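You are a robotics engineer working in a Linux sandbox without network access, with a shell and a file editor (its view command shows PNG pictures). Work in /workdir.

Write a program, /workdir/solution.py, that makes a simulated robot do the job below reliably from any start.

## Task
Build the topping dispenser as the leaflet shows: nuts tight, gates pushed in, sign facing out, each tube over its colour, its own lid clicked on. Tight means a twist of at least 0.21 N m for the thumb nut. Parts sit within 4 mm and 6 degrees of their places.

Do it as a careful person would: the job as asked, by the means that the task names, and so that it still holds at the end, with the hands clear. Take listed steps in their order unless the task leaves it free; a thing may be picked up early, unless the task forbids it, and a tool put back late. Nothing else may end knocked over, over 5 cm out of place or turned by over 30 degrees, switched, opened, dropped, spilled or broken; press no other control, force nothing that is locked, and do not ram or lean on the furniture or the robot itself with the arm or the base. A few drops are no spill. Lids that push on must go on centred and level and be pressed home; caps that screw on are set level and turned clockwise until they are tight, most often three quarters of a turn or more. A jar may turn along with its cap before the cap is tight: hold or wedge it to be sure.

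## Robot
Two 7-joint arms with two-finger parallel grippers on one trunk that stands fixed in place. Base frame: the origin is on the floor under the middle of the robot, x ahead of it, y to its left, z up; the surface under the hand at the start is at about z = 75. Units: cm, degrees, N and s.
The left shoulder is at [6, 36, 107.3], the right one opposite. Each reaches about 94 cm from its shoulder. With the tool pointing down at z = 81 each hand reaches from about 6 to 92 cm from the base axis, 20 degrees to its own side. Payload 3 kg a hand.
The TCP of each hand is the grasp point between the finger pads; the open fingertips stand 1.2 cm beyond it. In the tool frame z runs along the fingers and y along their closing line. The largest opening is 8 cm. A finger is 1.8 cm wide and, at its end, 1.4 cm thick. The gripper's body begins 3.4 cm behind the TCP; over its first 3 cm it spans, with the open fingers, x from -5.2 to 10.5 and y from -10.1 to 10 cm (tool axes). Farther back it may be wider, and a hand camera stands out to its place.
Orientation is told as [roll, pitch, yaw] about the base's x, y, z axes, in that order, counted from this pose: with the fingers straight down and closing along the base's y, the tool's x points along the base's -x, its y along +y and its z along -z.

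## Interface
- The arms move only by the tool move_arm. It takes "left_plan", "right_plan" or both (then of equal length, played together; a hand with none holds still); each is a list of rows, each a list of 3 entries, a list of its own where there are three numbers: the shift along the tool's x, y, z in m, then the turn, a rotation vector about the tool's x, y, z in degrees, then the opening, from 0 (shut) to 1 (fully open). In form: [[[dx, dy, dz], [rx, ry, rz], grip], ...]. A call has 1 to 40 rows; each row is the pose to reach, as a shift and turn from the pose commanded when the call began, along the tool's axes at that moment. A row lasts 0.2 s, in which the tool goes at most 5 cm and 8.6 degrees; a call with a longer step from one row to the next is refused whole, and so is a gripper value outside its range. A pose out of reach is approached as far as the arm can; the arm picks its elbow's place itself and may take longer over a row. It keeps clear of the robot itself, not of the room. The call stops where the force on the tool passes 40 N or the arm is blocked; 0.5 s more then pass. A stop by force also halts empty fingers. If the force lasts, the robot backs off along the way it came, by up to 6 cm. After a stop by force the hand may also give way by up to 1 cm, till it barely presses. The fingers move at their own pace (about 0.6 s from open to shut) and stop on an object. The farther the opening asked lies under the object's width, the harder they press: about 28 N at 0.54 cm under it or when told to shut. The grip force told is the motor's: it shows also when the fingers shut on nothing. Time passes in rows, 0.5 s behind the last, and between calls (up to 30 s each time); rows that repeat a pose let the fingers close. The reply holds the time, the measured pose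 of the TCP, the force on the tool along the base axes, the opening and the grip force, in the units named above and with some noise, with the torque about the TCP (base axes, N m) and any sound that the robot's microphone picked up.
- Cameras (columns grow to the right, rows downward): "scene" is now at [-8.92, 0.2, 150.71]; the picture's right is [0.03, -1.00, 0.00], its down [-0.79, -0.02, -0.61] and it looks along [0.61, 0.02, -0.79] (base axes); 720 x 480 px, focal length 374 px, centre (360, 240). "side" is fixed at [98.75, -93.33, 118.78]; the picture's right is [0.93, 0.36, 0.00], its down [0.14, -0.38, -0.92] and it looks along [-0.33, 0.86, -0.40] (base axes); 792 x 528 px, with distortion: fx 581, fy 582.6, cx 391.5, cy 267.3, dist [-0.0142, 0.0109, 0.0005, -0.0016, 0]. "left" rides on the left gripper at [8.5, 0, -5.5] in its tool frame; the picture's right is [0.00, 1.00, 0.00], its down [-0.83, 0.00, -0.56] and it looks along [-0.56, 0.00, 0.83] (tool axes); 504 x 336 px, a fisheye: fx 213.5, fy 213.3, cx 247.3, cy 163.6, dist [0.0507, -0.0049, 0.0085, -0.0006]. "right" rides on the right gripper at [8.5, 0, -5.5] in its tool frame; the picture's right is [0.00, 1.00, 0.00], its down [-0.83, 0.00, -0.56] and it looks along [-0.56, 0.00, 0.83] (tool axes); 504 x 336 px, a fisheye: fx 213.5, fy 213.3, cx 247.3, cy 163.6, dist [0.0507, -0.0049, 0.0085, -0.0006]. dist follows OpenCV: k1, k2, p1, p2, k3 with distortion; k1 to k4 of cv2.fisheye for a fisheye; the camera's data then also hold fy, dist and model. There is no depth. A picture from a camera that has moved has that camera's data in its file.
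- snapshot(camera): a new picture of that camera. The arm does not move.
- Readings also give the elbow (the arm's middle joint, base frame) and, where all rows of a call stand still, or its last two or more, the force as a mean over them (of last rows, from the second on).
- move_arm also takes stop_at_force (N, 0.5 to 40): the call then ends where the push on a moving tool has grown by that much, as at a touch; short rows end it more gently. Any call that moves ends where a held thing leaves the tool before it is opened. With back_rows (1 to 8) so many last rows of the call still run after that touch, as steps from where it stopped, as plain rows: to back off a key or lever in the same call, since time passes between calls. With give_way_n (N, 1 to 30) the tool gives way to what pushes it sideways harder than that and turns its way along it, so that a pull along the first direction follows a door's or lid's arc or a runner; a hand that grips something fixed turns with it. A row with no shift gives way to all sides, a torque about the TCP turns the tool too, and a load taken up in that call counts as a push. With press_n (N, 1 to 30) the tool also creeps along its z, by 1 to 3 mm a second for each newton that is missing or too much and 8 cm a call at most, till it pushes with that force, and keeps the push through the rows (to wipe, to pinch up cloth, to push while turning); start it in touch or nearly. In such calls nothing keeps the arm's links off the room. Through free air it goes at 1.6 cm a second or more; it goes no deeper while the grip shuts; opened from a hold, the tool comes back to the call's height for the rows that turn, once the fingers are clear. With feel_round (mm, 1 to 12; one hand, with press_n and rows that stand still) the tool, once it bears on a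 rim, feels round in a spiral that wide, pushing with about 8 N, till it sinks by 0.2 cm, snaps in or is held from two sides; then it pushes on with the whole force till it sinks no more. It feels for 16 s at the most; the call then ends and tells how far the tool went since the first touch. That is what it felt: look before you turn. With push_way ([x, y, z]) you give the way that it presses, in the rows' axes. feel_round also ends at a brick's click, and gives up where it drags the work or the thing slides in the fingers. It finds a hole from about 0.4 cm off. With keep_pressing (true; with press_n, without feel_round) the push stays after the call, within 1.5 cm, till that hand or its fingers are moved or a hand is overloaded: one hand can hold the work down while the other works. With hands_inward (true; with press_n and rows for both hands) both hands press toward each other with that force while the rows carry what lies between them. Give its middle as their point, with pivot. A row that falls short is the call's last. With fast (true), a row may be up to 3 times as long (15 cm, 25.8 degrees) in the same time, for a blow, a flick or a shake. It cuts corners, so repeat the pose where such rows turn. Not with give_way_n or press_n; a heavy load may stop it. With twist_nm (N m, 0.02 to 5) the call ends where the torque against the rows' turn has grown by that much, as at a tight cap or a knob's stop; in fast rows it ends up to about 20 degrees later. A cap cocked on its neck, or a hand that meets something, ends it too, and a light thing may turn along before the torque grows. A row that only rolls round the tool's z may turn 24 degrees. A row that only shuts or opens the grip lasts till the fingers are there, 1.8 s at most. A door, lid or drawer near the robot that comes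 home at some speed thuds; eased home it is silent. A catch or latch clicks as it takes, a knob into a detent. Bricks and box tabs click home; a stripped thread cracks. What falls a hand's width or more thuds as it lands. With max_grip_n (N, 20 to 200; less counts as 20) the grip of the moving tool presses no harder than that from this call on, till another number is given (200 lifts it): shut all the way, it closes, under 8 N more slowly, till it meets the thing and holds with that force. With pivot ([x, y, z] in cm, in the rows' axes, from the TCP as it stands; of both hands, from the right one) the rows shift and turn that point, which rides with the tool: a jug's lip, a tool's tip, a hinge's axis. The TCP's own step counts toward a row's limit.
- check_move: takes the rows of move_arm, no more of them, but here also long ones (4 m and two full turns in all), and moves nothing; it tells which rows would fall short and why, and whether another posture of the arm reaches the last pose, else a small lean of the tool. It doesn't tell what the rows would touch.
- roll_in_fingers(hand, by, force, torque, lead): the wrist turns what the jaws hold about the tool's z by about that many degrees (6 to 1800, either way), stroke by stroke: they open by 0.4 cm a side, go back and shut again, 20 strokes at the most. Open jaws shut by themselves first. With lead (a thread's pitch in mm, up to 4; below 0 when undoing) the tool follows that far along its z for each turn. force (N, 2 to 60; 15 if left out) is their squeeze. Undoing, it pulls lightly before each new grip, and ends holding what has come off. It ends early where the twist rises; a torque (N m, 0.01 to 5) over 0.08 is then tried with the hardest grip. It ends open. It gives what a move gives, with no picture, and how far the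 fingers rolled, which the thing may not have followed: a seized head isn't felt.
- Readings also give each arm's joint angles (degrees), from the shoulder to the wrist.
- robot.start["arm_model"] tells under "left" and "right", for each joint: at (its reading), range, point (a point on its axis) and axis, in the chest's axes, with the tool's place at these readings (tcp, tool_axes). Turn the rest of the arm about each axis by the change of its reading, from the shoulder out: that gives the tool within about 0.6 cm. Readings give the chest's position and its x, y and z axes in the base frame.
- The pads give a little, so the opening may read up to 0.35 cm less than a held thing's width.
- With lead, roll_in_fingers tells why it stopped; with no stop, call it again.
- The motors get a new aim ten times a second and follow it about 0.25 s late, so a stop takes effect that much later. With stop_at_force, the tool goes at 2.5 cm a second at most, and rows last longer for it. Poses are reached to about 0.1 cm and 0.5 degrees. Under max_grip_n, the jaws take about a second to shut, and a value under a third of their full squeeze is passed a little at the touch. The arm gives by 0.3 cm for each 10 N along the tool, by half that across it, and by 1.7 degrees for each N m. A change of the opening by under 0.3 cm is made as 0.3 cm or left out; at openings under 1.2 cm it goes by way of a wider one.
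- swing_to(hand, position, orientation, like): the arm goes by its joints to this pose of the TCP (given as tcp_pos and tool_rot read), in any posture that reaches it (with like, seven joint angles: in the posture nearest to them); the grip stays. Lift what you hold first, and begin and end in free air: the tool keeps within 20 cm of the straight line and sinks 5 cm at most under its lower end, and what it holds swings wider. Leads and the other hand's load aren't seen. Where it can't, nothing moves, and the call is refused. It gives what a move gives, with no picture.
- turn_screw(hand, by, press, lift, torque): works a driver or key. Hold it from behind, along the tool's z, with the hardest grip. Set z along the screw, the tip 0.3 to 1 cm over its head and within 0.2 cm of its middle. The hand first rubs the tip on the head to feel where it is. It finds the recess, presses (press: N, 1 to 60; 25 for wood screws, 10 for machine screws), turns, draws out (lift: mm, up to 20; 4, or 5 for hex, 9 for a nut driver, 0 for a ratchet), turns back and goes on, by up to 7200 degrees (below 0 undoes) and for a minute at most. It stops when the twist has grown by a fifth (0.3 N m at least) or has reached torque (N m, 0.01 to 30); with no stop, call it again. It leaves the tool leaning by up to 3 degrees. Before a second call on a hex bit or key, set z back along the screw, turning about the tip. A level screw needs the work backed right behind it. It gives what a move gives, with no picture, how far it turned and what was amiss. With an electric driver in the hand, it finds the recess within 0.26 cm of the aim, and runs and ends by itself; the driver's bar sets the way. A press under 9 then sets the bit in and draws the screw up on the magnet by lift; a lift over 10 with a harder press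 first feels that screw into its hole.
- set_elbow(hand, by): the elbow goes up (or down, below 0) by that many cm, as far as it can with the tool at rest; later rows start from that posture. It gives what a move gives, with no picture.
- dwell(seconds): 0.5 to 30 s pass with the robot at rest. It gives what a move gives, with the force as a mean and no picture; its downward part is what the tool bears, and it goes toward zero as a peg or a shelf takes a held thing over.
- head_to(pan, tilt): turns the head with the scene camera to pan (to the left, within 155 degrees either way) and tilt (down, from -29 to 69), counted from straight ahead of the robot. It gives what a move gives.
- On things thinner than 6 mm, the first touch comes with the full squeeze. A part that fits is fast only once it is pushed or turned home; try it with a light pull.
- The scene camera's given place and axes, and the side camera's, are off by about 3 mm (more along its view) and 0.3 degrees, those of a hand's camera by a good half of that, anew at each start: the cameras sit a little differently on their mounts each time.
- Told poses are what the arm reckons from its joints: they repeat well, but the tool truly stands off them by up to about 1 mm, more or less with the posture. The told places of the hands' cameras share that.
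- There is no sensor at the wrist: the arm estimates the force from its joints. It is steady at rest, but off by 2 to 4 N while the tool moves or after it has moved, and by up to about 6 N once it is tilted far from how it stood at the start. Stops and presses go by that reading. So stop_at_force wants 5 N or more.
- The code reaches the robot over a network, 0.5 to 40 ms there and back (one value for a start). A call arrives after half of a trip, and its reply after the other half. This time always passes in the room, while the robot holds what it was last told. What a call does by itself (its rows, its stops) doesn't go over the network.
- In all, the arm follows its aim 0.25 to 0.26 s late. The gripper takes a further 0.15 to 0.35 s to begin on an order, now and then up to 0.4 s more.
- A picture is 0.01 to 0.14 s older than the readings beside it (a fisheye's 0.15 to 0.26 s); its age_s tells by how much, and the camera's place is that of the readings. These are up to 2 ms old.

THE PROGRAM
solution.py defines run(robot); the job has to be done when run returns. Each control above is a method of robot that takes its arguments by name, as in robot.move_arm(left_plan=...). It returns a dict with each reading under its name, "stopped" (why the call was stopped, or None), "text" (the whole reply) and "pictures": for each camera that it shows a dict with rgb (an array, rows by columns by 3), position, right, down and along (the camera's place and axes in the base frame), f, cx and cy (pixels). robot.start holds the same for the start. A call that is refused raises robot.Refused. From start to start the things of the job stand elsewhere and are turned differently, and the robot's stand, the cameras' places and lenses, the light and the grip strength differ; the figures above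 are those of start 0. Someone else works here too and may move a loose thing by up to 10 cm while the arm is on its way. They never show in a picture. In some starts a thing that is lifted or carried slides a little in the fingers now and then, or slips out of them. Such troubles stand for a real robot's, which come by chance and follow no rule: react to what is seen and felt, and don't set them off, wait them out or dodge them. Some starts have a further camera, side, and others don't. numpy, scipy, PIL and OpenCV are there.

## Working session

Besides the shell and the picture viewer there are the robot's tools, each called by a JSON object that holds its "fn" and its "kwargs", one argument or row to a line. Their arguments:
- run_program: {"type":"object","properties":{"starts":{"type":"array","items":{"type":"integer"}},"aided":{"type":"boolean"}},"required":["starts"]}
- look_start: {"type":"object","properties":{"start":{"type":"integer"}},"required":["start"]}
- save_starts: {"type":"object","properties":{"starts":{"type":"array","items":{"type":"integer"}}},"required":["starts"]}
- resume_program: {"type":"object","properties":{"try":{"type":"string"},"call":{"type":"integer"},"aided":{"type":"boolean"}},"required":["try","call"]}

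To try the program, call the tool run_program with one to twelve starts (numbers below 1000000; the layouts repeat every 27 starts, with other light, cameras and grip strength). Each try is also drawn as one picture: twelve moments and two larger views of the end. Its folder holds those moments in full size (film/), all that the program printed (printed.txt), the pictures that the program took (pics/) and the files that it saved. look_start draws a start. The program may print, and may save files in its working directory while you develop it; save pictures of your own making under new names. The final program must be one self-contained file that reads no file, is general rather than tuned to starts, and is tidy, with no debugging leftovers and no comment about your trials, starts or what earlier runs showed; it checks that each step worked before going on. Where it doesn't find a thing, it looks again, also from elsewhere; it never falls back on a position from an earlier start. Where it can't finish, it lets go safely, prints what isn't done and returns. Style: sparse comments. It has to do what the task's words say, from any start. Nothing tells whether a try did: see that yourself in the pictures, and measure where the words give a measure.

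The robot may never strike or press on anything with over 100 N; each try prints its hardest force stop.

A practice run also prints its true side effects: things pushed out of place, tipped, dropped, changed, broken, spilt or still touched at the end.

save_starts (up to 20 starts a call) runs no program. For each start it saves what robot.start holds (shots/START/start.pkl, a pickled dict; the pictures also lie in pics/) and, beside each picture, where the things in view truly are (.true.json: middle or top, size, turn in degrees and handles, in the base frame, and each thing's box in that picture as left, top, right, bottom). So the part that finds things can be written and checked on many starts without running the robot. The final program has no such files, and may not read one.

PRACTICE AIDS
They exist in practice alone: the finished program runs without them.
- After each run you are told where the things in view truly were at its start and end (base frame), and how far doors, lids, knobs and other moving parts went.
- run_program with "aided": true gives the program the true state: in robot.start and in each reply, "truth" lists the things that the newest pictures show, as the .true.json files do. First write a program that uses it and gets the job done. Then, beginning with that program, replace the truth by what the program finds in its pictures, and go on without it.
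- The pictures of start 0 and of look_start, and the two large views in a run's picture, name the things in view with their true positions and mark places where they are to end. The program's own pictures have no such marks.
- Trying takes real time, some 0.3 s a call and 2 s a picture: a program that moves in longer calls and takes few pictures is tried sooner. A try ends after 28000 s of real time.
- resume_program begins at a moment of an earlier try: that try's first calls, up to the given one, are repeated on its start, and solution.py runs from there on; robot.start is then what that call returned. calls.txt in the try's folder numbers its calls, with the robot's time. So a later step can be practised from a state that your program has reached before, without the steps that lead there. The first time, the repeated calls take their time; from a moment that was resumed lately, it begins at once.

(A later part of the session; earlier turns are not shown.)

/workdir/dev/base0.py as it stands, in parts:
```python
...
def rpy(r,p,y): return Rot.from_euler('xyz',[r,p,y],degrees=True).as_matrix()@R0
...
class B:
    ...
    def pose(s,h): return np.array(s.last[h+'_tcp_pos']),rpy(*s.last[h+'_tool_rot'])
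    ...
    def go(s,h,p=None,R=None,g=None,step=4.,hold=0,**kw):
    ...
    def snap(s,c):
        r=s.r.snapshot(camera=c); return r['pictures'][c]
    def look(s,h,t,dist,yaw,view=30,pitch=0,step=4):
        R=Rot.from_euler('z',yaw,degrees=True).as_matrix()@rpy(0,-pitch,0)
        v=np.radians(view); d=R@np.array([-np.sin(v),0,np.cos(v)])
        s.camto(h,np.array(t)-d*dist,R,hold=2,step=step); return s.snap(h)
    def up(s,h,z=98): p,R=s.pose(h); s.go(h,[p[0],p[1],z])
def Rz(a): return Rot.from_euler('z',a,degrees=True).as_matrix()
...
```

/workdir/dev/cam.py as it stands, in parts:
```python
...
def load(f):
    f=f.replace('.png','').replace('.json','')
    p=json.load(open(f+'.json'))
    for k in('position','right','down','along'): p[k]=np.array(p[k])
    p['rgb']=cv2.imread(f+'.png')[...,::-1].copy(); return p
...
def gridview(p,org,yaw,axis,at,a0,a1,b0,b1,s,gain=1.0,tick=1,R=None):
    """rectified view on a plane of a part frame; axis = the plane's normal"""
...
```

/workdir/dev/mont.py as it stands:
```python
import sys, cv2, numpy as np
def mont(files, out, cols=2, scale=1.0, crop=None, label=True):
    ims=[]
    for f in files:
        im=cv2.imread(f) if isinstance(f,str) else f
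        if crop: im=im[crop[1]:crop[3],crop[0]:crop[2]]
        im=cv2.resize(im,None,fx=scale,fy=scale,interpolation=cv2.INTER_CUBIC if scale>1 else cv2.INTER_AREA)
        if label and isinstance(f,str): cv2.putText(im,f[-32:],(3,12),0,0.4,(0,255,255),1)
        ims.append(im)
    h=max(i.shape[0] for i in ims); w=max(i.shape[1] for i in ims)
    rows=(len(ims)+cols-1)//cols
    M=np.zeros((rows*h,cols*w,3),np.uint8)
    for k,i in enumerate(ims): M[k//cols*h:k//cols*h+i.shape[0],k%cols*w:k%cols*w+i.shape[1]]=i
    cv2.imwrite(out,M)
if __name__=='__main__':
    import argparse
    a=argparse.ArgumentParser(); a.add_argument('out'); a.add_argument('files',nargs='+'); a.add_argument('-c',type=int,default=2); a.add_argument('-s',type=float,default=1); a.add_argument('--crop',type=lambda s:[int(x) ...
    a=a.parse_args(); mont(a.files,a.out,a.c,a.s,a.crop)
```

```bash
cd /workdir; grep -v '^\.\.\.' runs/006_start5/printed.txt | sed 's/ stop None pics \[\]//' | cut -c1-330; python3 dev/mont.py view/a.png $(ls runs/006_start5/pics/0[1-9]*_{left,right}.png | head -4) -c 2 -s 1.2
```

```text
 t 2.6 [70.36, -7.56, 91.01] [-0.4, 0.0, -9.3] F [-2.0, -1.1, 0.0] T [0.14, -0.14, -0.16] gap 8.0 0.1
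 t 4.3 [70.39, -7.49, 83.91] [0.2, 0.0, -8.7] F [-3.5, -1.4, -0.7] T [0.29, -0.26, -0.06] gap 8.0 0.0
 t 6.8 [70.38, -7.49, 83.91] [0.2, 0.0, -8.7] F [-3.3, -1.2, -0.6] T [0.28, -0.21, -0.09] gap 1.79 25.9
 t 8.4 [70.38, -7.49, 83.91] [0.1, 0.0, -8.7] F [-3.3, -1.0, -0.3] T [0.2, -0.2, -0.08] gap 1.79 26.4
 t 10.3 [70.37, -7.57, 83.98] [0.0, 0.2, -9.2] F [-3.7, -1.6, -10.3] T [0.03, -0.16, 0.05] gap 1.79 26.1
 t 13.5 [62.79, -6.21, 84.85] [0.2, -0.3, -8.9] F [-1.8, -0.3, 0.3] T [0.17, -0.09, -0.08] gap 0.0 20.8 stop stopped in row 14 (right hand): the held thing left the tool; the commanded pose is now the measured one pics []
 t 15.8 [62.45, -6.24, 83.88] [0.1, -0.2, -8.9] F [-1.9, -0.3, -0.3] T [0.16, -0.03, -0.02] gap 0.0 20.5
 t 17.7 [62.45, -6.23, 83.88] [0.1, -0.2, -8.9] F [-1.9, -0.2, -0.1] T [0.17, -0.04, -0.03] gap 7.94 0.1
 t 19.2 [62.48, -6.26, 99.98] [0.1, -0.2, -8.9] F [-0.3, 0.2, -1.2] T [0.02, 0.06, -0.13] gap 7.94 0.0
L t 22.2 [56.15, -14.16, 90.87] [0.1, -0.3, 19.8] F [2.2, 0.1, -0.4] T [0.07, 0.45, -0.08] gap 8.0 0.1
R t 22.2 [67.0, -44.28, 90.91] [0.1, 0.1, 19.8] F [-1.1, -1.3, -0.3] T [0.07, -0.03, -0.01] gap 7.94 0.1
L t 24.5 [56.32, -14.96, 78.09] [0.0, 0.3, 20.1] F [-0.2, -0.6, 0.7] T [0.22, -0.01, 0.26] gap 8.0 0.0
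R t 24.5 [66.84, -43.41, 78.13] [0.1, 0.1, 20.3] F [-1.4, -1.0, 1.5] T [0.14, -0.03, -0.18] gap 7.94 0.1
L t 26.3 [56.56, -15.38, 78.15] [-0.1, -0.2, 20.1] F [-0.6, -0.2, 1.7] T [0.03, 0.09, -0.04] gap 8.0 0.1
R t 26.3 [66.59, -43.03, 78.11] [0.1, 0.1, 19.8] F [-1.6, -1.7, 0.3] T [0.3, -0.01, -0.06] gap 7.94 0.1
L t 27.8 [56.65, -15.55, 78.08] [0.0, 0.3, 20.1] F [0.4, -2.0, 0.2] T [0.31, 0.13, -0.05] gap 8.0 0.1
R t 27.8 [66.62, -42.86, 78.1] [-0.3, -0.2, 20.1] F [-3.1, -2.1, -1.1] T [0.21, -0.22, -0.09] gap 7.94 0.1
L t 29.3 [56.68, -15.68, 78.07] [-0.1, -0.2, 20.1] F [-1.1, 0.1, 2.7] T [0.31, 0.05, 0.21] gap 7.96 0.0
R t 29.3 [66.55, -42.76, 78.09] [-0.2, 0.3, 20.1] F [-2.2, -3.6, 0.5] T [0.14, -0.11, -0.07] gap 7.9 0.1
L t 30.9 [56.71, -15.68, 78.1] [0.2, 0.1, 19.8] F [-0.4, 0.4, 0.9] T [0.51, 0.31, -0.05] gap 7.92 0.0
R t 30.9 [66.46, -42.7, 78.09] [0.0, -0.4, 20.1] F [-0.9, -5.1, 0.3] T [0.14, -0.11, -0.17] gap 7.87 0.2
L t 32.4 [56.72, -15.8, 78.06] [0.2, 0.1, 19.8] F [-2.8, 2.1, 1.9] T [0.58, 0.18, -0.06] gap 7.87 0.1
R t 32.4 [66.49, -42.74, 78.21] [-0.1, 0.0, 19.4] F [-0.4, -7.3, -0.2] T [0.07, -0.08, -0.19] gap 7.81 0.0
L t 35.0 [56.73, -15.8, 82.09] [0.3, 0.1, 19.8] F [-2.0, 5.9, -0.1] T [0.18, 0.14, -0.21] gap 7.87 0.2
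R t 35.0 [66.48, -42.71, 82.15] [-0.1, 0.1, 19.4] F [0.5, -6.4, 1.2] T [-0.19, -0.04, -0.21] gap 7.8 0.0
L t 38.4 [59.87, -12.76, 86.11] [0.3, 0.1, 19.9] F [-4.4, 5.9, -0.2] T [0.12, 0.03, -0.08] gap 7.84 0.0
R t 38.4 [69.42, -39.75, 86.17] [-0.1, 0.1, 19.4] F [1.8, -7.8, -0.1] T [-0.08, 0.01, -0.16] gap 7.79 0.2
```

View /workdir/view/a.png

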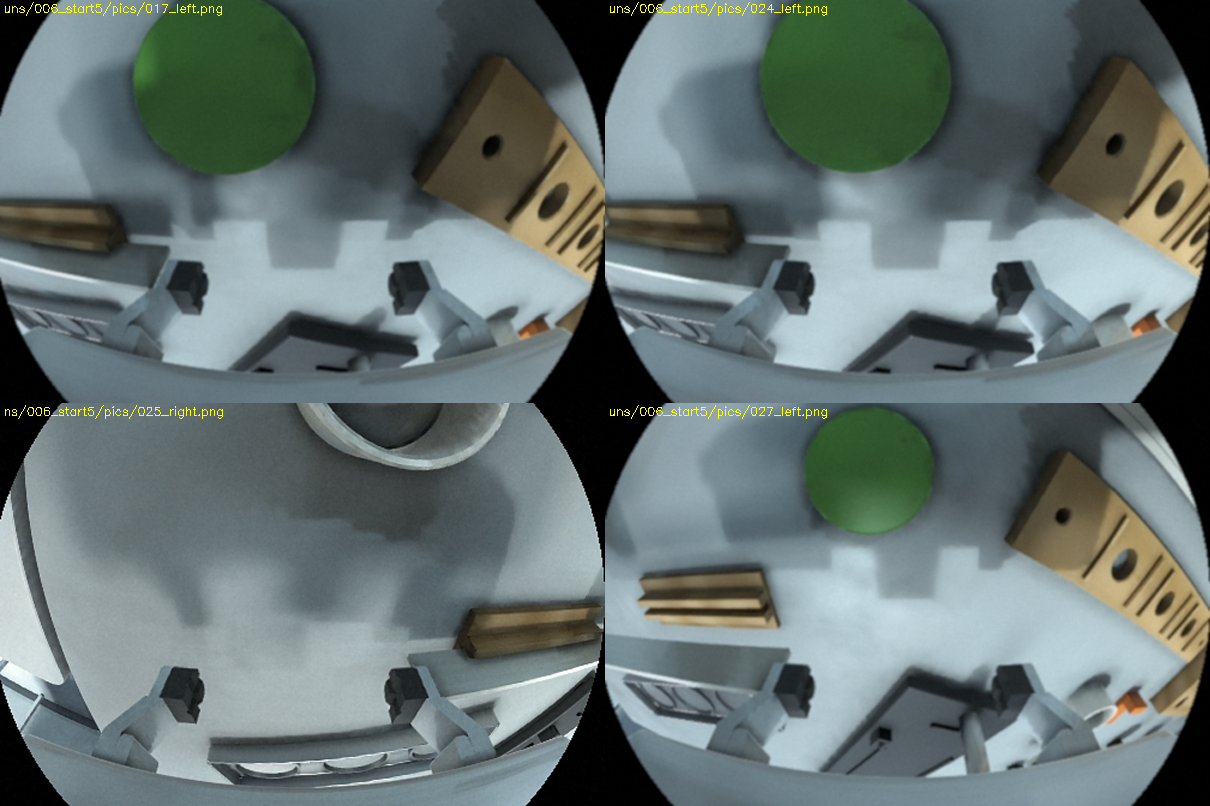

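```bash
cd /workdir
cat dev/base0.py > solution.py; cat >> solution.py <<'E'
def run(robot):
    b=B(robot)
    def stand():
        r=robot.snapshot(camera='side'); st=[t for t in r['truth'] if t['name']=='dispenser stand'][0]; print(st)
        return st['yaw'],lambda x,y,z:np.array(st['centre'][:2]+[75])+Rz(st['yaw'])@[x,y,z]
    y,S=stand()
    h='right'; R=rpy(0,0,y+90)
    b.go(h,S(-14,.6,16),R); b.go(h,S(-14,.6,8.9),R,hold=2,step=2)
    b.go(h,g=0,hold=4)
    for x in (-15,-17,-20,-24):
        b.go(h,S(x,.6,8.9),R,step=.6)
    y,S=stand()
    b.go(h,S(-14,.6,8.9),R,hold=2,step=.3); b.go(h,g=1,hold=2); b.up(h,92)
    R=rpy(0,0,y)
    b.go(h,S(-14,.6,16),R); b.go(h,S(-14,.6,8.9),R,hold=2,step=2)
    b.go(h,g=0,hold=4)
    for x in (-.5,-2,-5,-8):
        b.go(h,S(-14,x,8.9),R,step=.6); stand()
    y,S=stand()
    b.go(h,S(-14,.6,8.9),R,hold=2,step=.3); b.go(h,g=1,hold=2); b.up(h,95)
    R=rpy(0,-25,y)
    b.go(h,S(13,.6,16),R); b.go(h,S(14,.6,8.9),R,hold=2,step=2)
    b.go(h,g=0.26,hold=4)
    for k in (1,2,3,4):
        y,S=stand()
        b.go(h,S(13.5,4.6,8.9),rpy(0,-25,y+8),step=.6)
    y,S=stand()
    b.go(h,g=1,hold=2); p,R=b.pose(h); b.go(h,p+[-4,0,10])
    b.go(h,[62,-10,112],rpy(0,0,0))
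    b.go('left',[62,22,108],rpy(0,0,-90))
    b.look('left',[62,-10,120],26,-90,20,70)
    b.go(h,None,rpy(0,0,90),hold=2); b.snap('left')
    b.go(h,None,None,0,hold=6); b.snap('left')
    b.go(h,[62,-10,100],None,0,hold=2); b.snap('left')
    b.go(h,[62,-10,100],rpy(0,0,0),0,hold=2); b.snap('left'); b.snap('side')
    b.go(h,[72,-30,96],rpy(0,0,20),1,hold=5); b.snap('side')
    b.go(h,[72,-30,96],rpy(0,0,110),1,hold=2); b.snap('side')
E
```

```text
(no output)
```

{"fn": "run_program", "kwargs": {
  "starts": [5],
  "aided": true
}}

```text
start 5: the program ran to its end; ended at 79 s after 58 calls; force stops 0; side effects: none; picture: runs/007_start5/film.png
truly, at the start (base frame, cm): dispenser stand middle [84.1, -10.3, 80.9], turned -9.0 degrees; crumb tray middle [77.3, -33.6, 75.8], turned -61.0 degrees; dispenser bridge middle [49.3, 3.8, 75.8], turned 87.0 degrees; topping sign middle [61.6, -29.2, 76.9], turned 110.0 degrees; topping cup middle [34.2, -35.7, 76.6], turned 26.0 degrees; valve body middle [70.9, 9.4, 77.7], turned -178.0 degrees; slide gate middle [63.1, 15.9, 76.3], turned -81.0 degrees; chocolate chip tube middle [72.6, 29.6, 79.6], turned 26.0 degrees; topping cup middle [55.8, -43.9, 76.6], turned 150.0 degrees; valve body middle [71.2, 41.8, 77.7], turned 8.0 degrees; slide gate middle [80.7, 32.4, 76.3], turned -6.0 degrees; sprinkle tube middle [50.0, 26.2, 80.3], turned 90.0 degrees; topping cup middle [61.9, 6.7, 76.6], turned -176.0 degrees; valve body middle [40.8, 34.5, 77.7], turned -163.0 degrees; slide gate middle [46.3, 51.6, 76.3], turned 82.0 degrees; pistachio tube middle [62.3, 55.0, 77.5], turned 167.0 degrees
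truly, at the end (base frame, cm): dispenser stand middle [72.2, -5.1, 80.9], turned 40.0 degrees; crumb tray middle [77.3, -33.6, 75.8], turned -61.0 degrees; dispenser bridge middle [49.3, 3.8, 75.8], turned 87.0 degrees; topping sign middle [61.9, -30.0, 76.9], turned 111.0 degrees; topping cup middle [34.2, -35.7, 76.6], turned 26.0 degrees; valve body middle [70.9, 9.4, 77.7], turned -178.0 degrees; slide gate middle [63.1, 15.9, 76.3], turned -81.0 degrees; chocolate chip tube middle [72.6, 29.6, 79.6], turned 26.0 degrees; topping cup middle [55.8, -43.9, 76.6], turned 150.0 degrees; valve body middle [71.2, 41.8, 77.7], turned 8.0 degrees; slide gate middle [80.7, 32.4, 76.3], turned -6.0 degrees; sprinkle tube middle [50.0, 26.2, 80.3], turned 90.0 degrees; topping cup middle [61.9, 6.7, 76.6], turned -176.0 degrees; valve body middle [40.8, 34.5, 77.7], turned -163.0 degrees; slide gate middle [46.3, 51.6, 76.3], turned 82.0 degrees; pistachio tube middle [62.3, 55.0, 77.5], turned 167.0 degrees
dispenser stand', 'centre': [72.9, -12.9, 80.9], 'size': [31.6, 12.2, 11.8], 'yaw': 9.0, 'tilt': 0, 'foot_top_z': [75.0, 86.8]}
 t 42.7 [85.76, -6.77, 84.0] [-0.1, -25.2, 16.5] F [1.8, -7.5, -0.1] T [0.14, -0.07, -0.16] gap 2.25 3.3 stop None pics []
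{'name': 'dispenser stand', 'centre': [73.0, -11.3, 80.9], 'size': [31.6, 12.2, 11.8], 'yaw': 16.0, 'tilt': 0, 'foot_top_z': [75.0, 86.8]}
 t 44.7 [84.67, -3.1, 83.91] [0.0, -25.1, 23.8] F [-1.1, -9.0, 4.3] T [0.08, 0.16, -0.38] gap 2.25 3.7 stop None pics []
{'name': 'dispenser stand', 'centre': [73.0, -9.2, 80.9], 'size': [31.6, 12.2, 11.8], 'yaw': 24.0, 'tilt': 0, 'foot_top_z': [75.0, 86.8]}
 t 46.7 [83.51, 0.54, 83.92] [-0.1, -25.0, 31.9] F [-2.4, -9.0, 0.7] T [0.15, -0.3, -0.19] gap 2.25 3.6 stop None pics []
{'name': 'dispenser stand', 'centre': [72.7, -7.1, 80.9], 'size': [31.6, 12.2, 11.8], 'yaw': 32.0, 'tilt': 0, 'foot_top_z': [75.0, 86.8]}
 t 48.6 [81.77, 3.94, 83.93] [0.0, -25.0, 40.1] F [0.9, -7.8, 2.1] T [0.07, -0.27, -0.35] gap 2.25 3.4 stop None pics []
{'name': 'dispenser stand', 'centre': [72.2, -5.1, 80.9], 'size': [31.6, 12.2, 11.8], 'yaw': 40.0, 'tilt': 0, 'foot_top_z': [75.0, 86.8]}
 t 51.5 [81.78, 3.95, 83.94] [0.0, -25.1, 40.1] F [-2.7, -1.5, 0.2] T [0.23, -0.08, -0.26] gap 8.0 0.0 stop None pics []
 t 52.7 [77.45, 4.25, 93.79] [0.3, -25.0, 40.4] F [-3.2, 0.2, -0.4] T [0.02, -0.07, -0.31] gap 8.0 0.0 stop None pics []
 t 55.4 [62.05, -9.98, 112.1] [-0.1, 0.3, 0.1] F [-1.5, -0.5, -0.6] T [0.05, 0.02, -0.1] gap 8.0 0.2 stop None pics []
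 t 58.4 [62.07, 22.04, 108.03] [-0.1, 0.0, -90.0] F [0.9, -3.1, 0.1] T [0.11, 0.0, -0.03] gap 8.0 0.1 stop None pics []
 t 61.1 [61.91, 7.91, 126.12] [0.7, -69.9, -90.6] F [0.1, -2.3, 0.7] T [0.21, 0.1, -0.21] gap 8.0 0.0 stop None pics []
 t 65.2 [62.05, -10.0, 112.08] [-0.2, -0.2, 90.0] F [0.1, -0.2, 0.7] T [0.11, 0.19, -0.1] gap 8.0 0.0 stop None pics []
 t 68.0 [62.06, -9.95, 112.08] [-0.2, -0.2, 90.1] F [0.0, -0.3, 1.4] T [0.05, 0.09, -0.16] gap 0.0 19.7 stop None pics []
 t 69.7 [62.04, -10.09, 100.0] [-0.1, -0.1, 90.1] F [-2.3, -1.4, -0.5] T [0.11, 0.01, -0.11] gap 0.0 20.6 stop None pics []
 t 73.1 [61.98, -10.01, 100.0] [-0.2, 0.1, 0.0] F [-3.1, -1.1, -0.8] T [0.11, -0.19, -0.12] gap 0.0 20.3 stop None pics []
 t 75.9 [71.96, -29.99, 95.98] [0.1, -0.3, 19.7] F [-2.8, -0.9, 0.3] T [0.22, -0.26, -0.03] gap 8.0 0.1 stop None pics []
 t 79.3 [71.98, -29.99, 96.03] [0.0, 0.1, 110.2] F [-1.8, -1.5, 0.3] T [0.16, 0.15, -0.2] gap 8.0 0.1 stop None pics []
```

```bash
cd /workdir && head -26 runs/007_start5/printed.txt | sed "s/ stop None pics \[\]//; s/'name': 'dispenser stand', //; s/'size.*'yaw/yaw/; s/, 'tilt.*//" | cut -c1-200; ls runs/007_start5/pics/*.png | xargs -n1 basename | tr '\n' ' '; python3 - <<'E'
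import sys,glob; sys.path.insert(0,'dev')
from cam import *; from mont import mont
R0=np.diag([-1.,1,-1])
fl=sorted(glob.glob('runs/007_start5/pics/*_left.png'))[1:]; fs=sorted(glob.glob('runs/007_start5/pics/*_side.png'))[-3:]
s=18
ims=[gridview(load(fl[0]),[62.05,-10,112.08],0,'y',0,-14,14,-3,25,s,1.2,2),
gridview(load(fl[1]),[62.05,-10,112.08],0,'y',0,-14,14,-3,25,s,1.2,2),
gridview(load(fl[3]),[62.04,-10.1,100],0,'y',0,-18,10,8,36,s,1.2,2),
gridview(load(fs[1]),[71.96,-30,96],20,'y',0,-26,16,-4,38,12,1.2,2),
gridview(load(fs[2]),[71.96,-30,96],20,'y',0,-26,16,-4,38,12,1.2,2),
gridview(load(fl[2]),[62.05,-10,112.08],0,'y',0.9,-7,7,-3,11,36,1.2,1)]
mont(ims,'view/a.png',3)
E
```

```text
{'centre': [84.1, -10.3, 80.9], yaw': -9.0
 t 2.8 [70.4, -7.54, 91.0] [0.2, 0.3, 80.9] F [-2.3, -1.7, 0.9] T [0.09, -0.13, -0.11] gap 8.0 0.1
 t 4.5 [70.37, -7.53, 83.89] [-0.2, -0.3, 80.8] F [-4.0, -1.2, 0.8] T [0.05, -0.42, 0.01] gap 8.0 0.0
 t 6.9 [70.35, -7.53, 83.9] [-0.1, -0.3, 81.1] F [-3.5, -0.8, 0.5] T [-0.04, -0.16, -0.04] gap 1.79 25.7
 t 7.8 [69.79, -7.62, 83.9] [-0.1, 0.1, 80.8] F [7.7, -1.1, 0.5] T [0.24, -0.02, -0.02] gap 1.79 26.4
 t 9.3 [67.32, -7.13, 83.79] [-0.1, 0.0, 80.8] F [7.0, -2.9, -0.5] T [0.15, 0.18, -0.15] gap 1.79 26.0
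 t 10.8 [64.36, -6.52, 83.71] [0.0, 0.0, 81.0] F [4.8, -2.1, 0.3] T [0.1, -0.07, -0.11] gap 1.8 25.5
 t 12.8 [60.48, -5.97, 83.87] [0.0, 0.0, 81.0] F [4.6, -2.4, -0.8] T [0.22, 0.08, -0.26] gap 1.79 26.0
{'centre': [74.2, -8.5, 80.9], yaw': -8.0
 t 13.9 [60.28, -5.91, 83.86] [0.0, 0.1, 81.1] F [2.5, -2.6, -1.2] T [0.12, -0.22, -0.18] gap 1.79 26.1
 t 16.5 [60.28, -5.91, 83.86] [-0.1, 0.0, 81.0] F [-2.1, -1.0, 0.4] T [0.18, -0.16, -0.12] gap 8.0 0.1
 t 17.8 [60.25, -5.71, 92.39] [0.0, 0.1, 81.5] F [-1.8, 0.0, 1.1] T [0.04, -0.02, -0.22] gap 8.0 0.1
 t 20.8 [60.4, -5.99, 90.95] [0.0, -0.1, -8.4] F [-2.1, -1.3, 1.0] T [0.24, -0.02, -0.14] gap 8.0 0.0
 t 22.5 [60.39, -5.92, 83.92] [0.0, 0.0, -7.7] F [-1.0, -1.2, 0.3] T [0.13, 0.0, 0.06] gap 8.0 0.1
 t 24.8 [60.38, -5.95, 83.93] [0.0, 0.0, -7.7] F [-1.6, -3.3, 0.4] T [0.29, -0.04, 0.08] gap 1.79 26.4
 t 25.8 [60.13, -6.69, 83.82] [0.0, 0.0, -7.7] F [-2.9, 3.7, 0.0] T [0.16, 0.06, 0.0] gap 1.79 25.6
{'centre': [73.9, -8.8, 80.9], yaw': -6.0
 t 27.1 [59.94, -8.61, 83.8] [0.0, 0.2, -7.9] F [-7.3, 2.6, -0.5] T [0.06, -0.12, 0.01] gap 1.79 26.0
{'centre': [73.7, -9.8, 80.9], yaw': -2.0
 t 28.7 [59.7, -11.64, 83.78] [0.0, 0.3, -8.1] F [-6.2, 1.7, 1.0] T [0.07, -0.04, 0.11] gap 1.78 26.3
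{'centre': [73.4, -11.4, 80.9], yaw': 4.0
 t 30.3 [59.4, -14.6, 83.82] [0.0, -0.2, -8.5] F [1.3, 2.9, -1.3] T [-0.11, 0.04, -0.02] gap 1.79 26.3
{'centre': [73.1, -12.9, 80.9], yaw': 9.0
{'centre': [73.1, -12.9, 80.9], yaw': 9.0
 t 31.5 [59.22, -14.57, 83.86] [0.0, -0.2, -8.2] F [1.5, 0.0, -2.7] T [0.1, 0.14, -0.13] gap 1.79 25.6
 t 33.9 [59.23, -14.59, 83.88] [0.0, -0.3, -8.2] F [-2.0, 0.1, 0.9] T [0.07, 0.16, -0.12] gap 8.0 0.1
000_left.png 000_right.png 000_scene.png 000_side.png 001_side.png 011_side.png 021_side.png 023_side.png 025_side.png 028_side.png 029_side.png 037_side.png 040_side.png 042_side.png 044_side.png 047_side.png 055_left.png 057_left.png 060_left.png 062_left.png 065_left.png 066_side.png 068_side.png 071_side.png 
```

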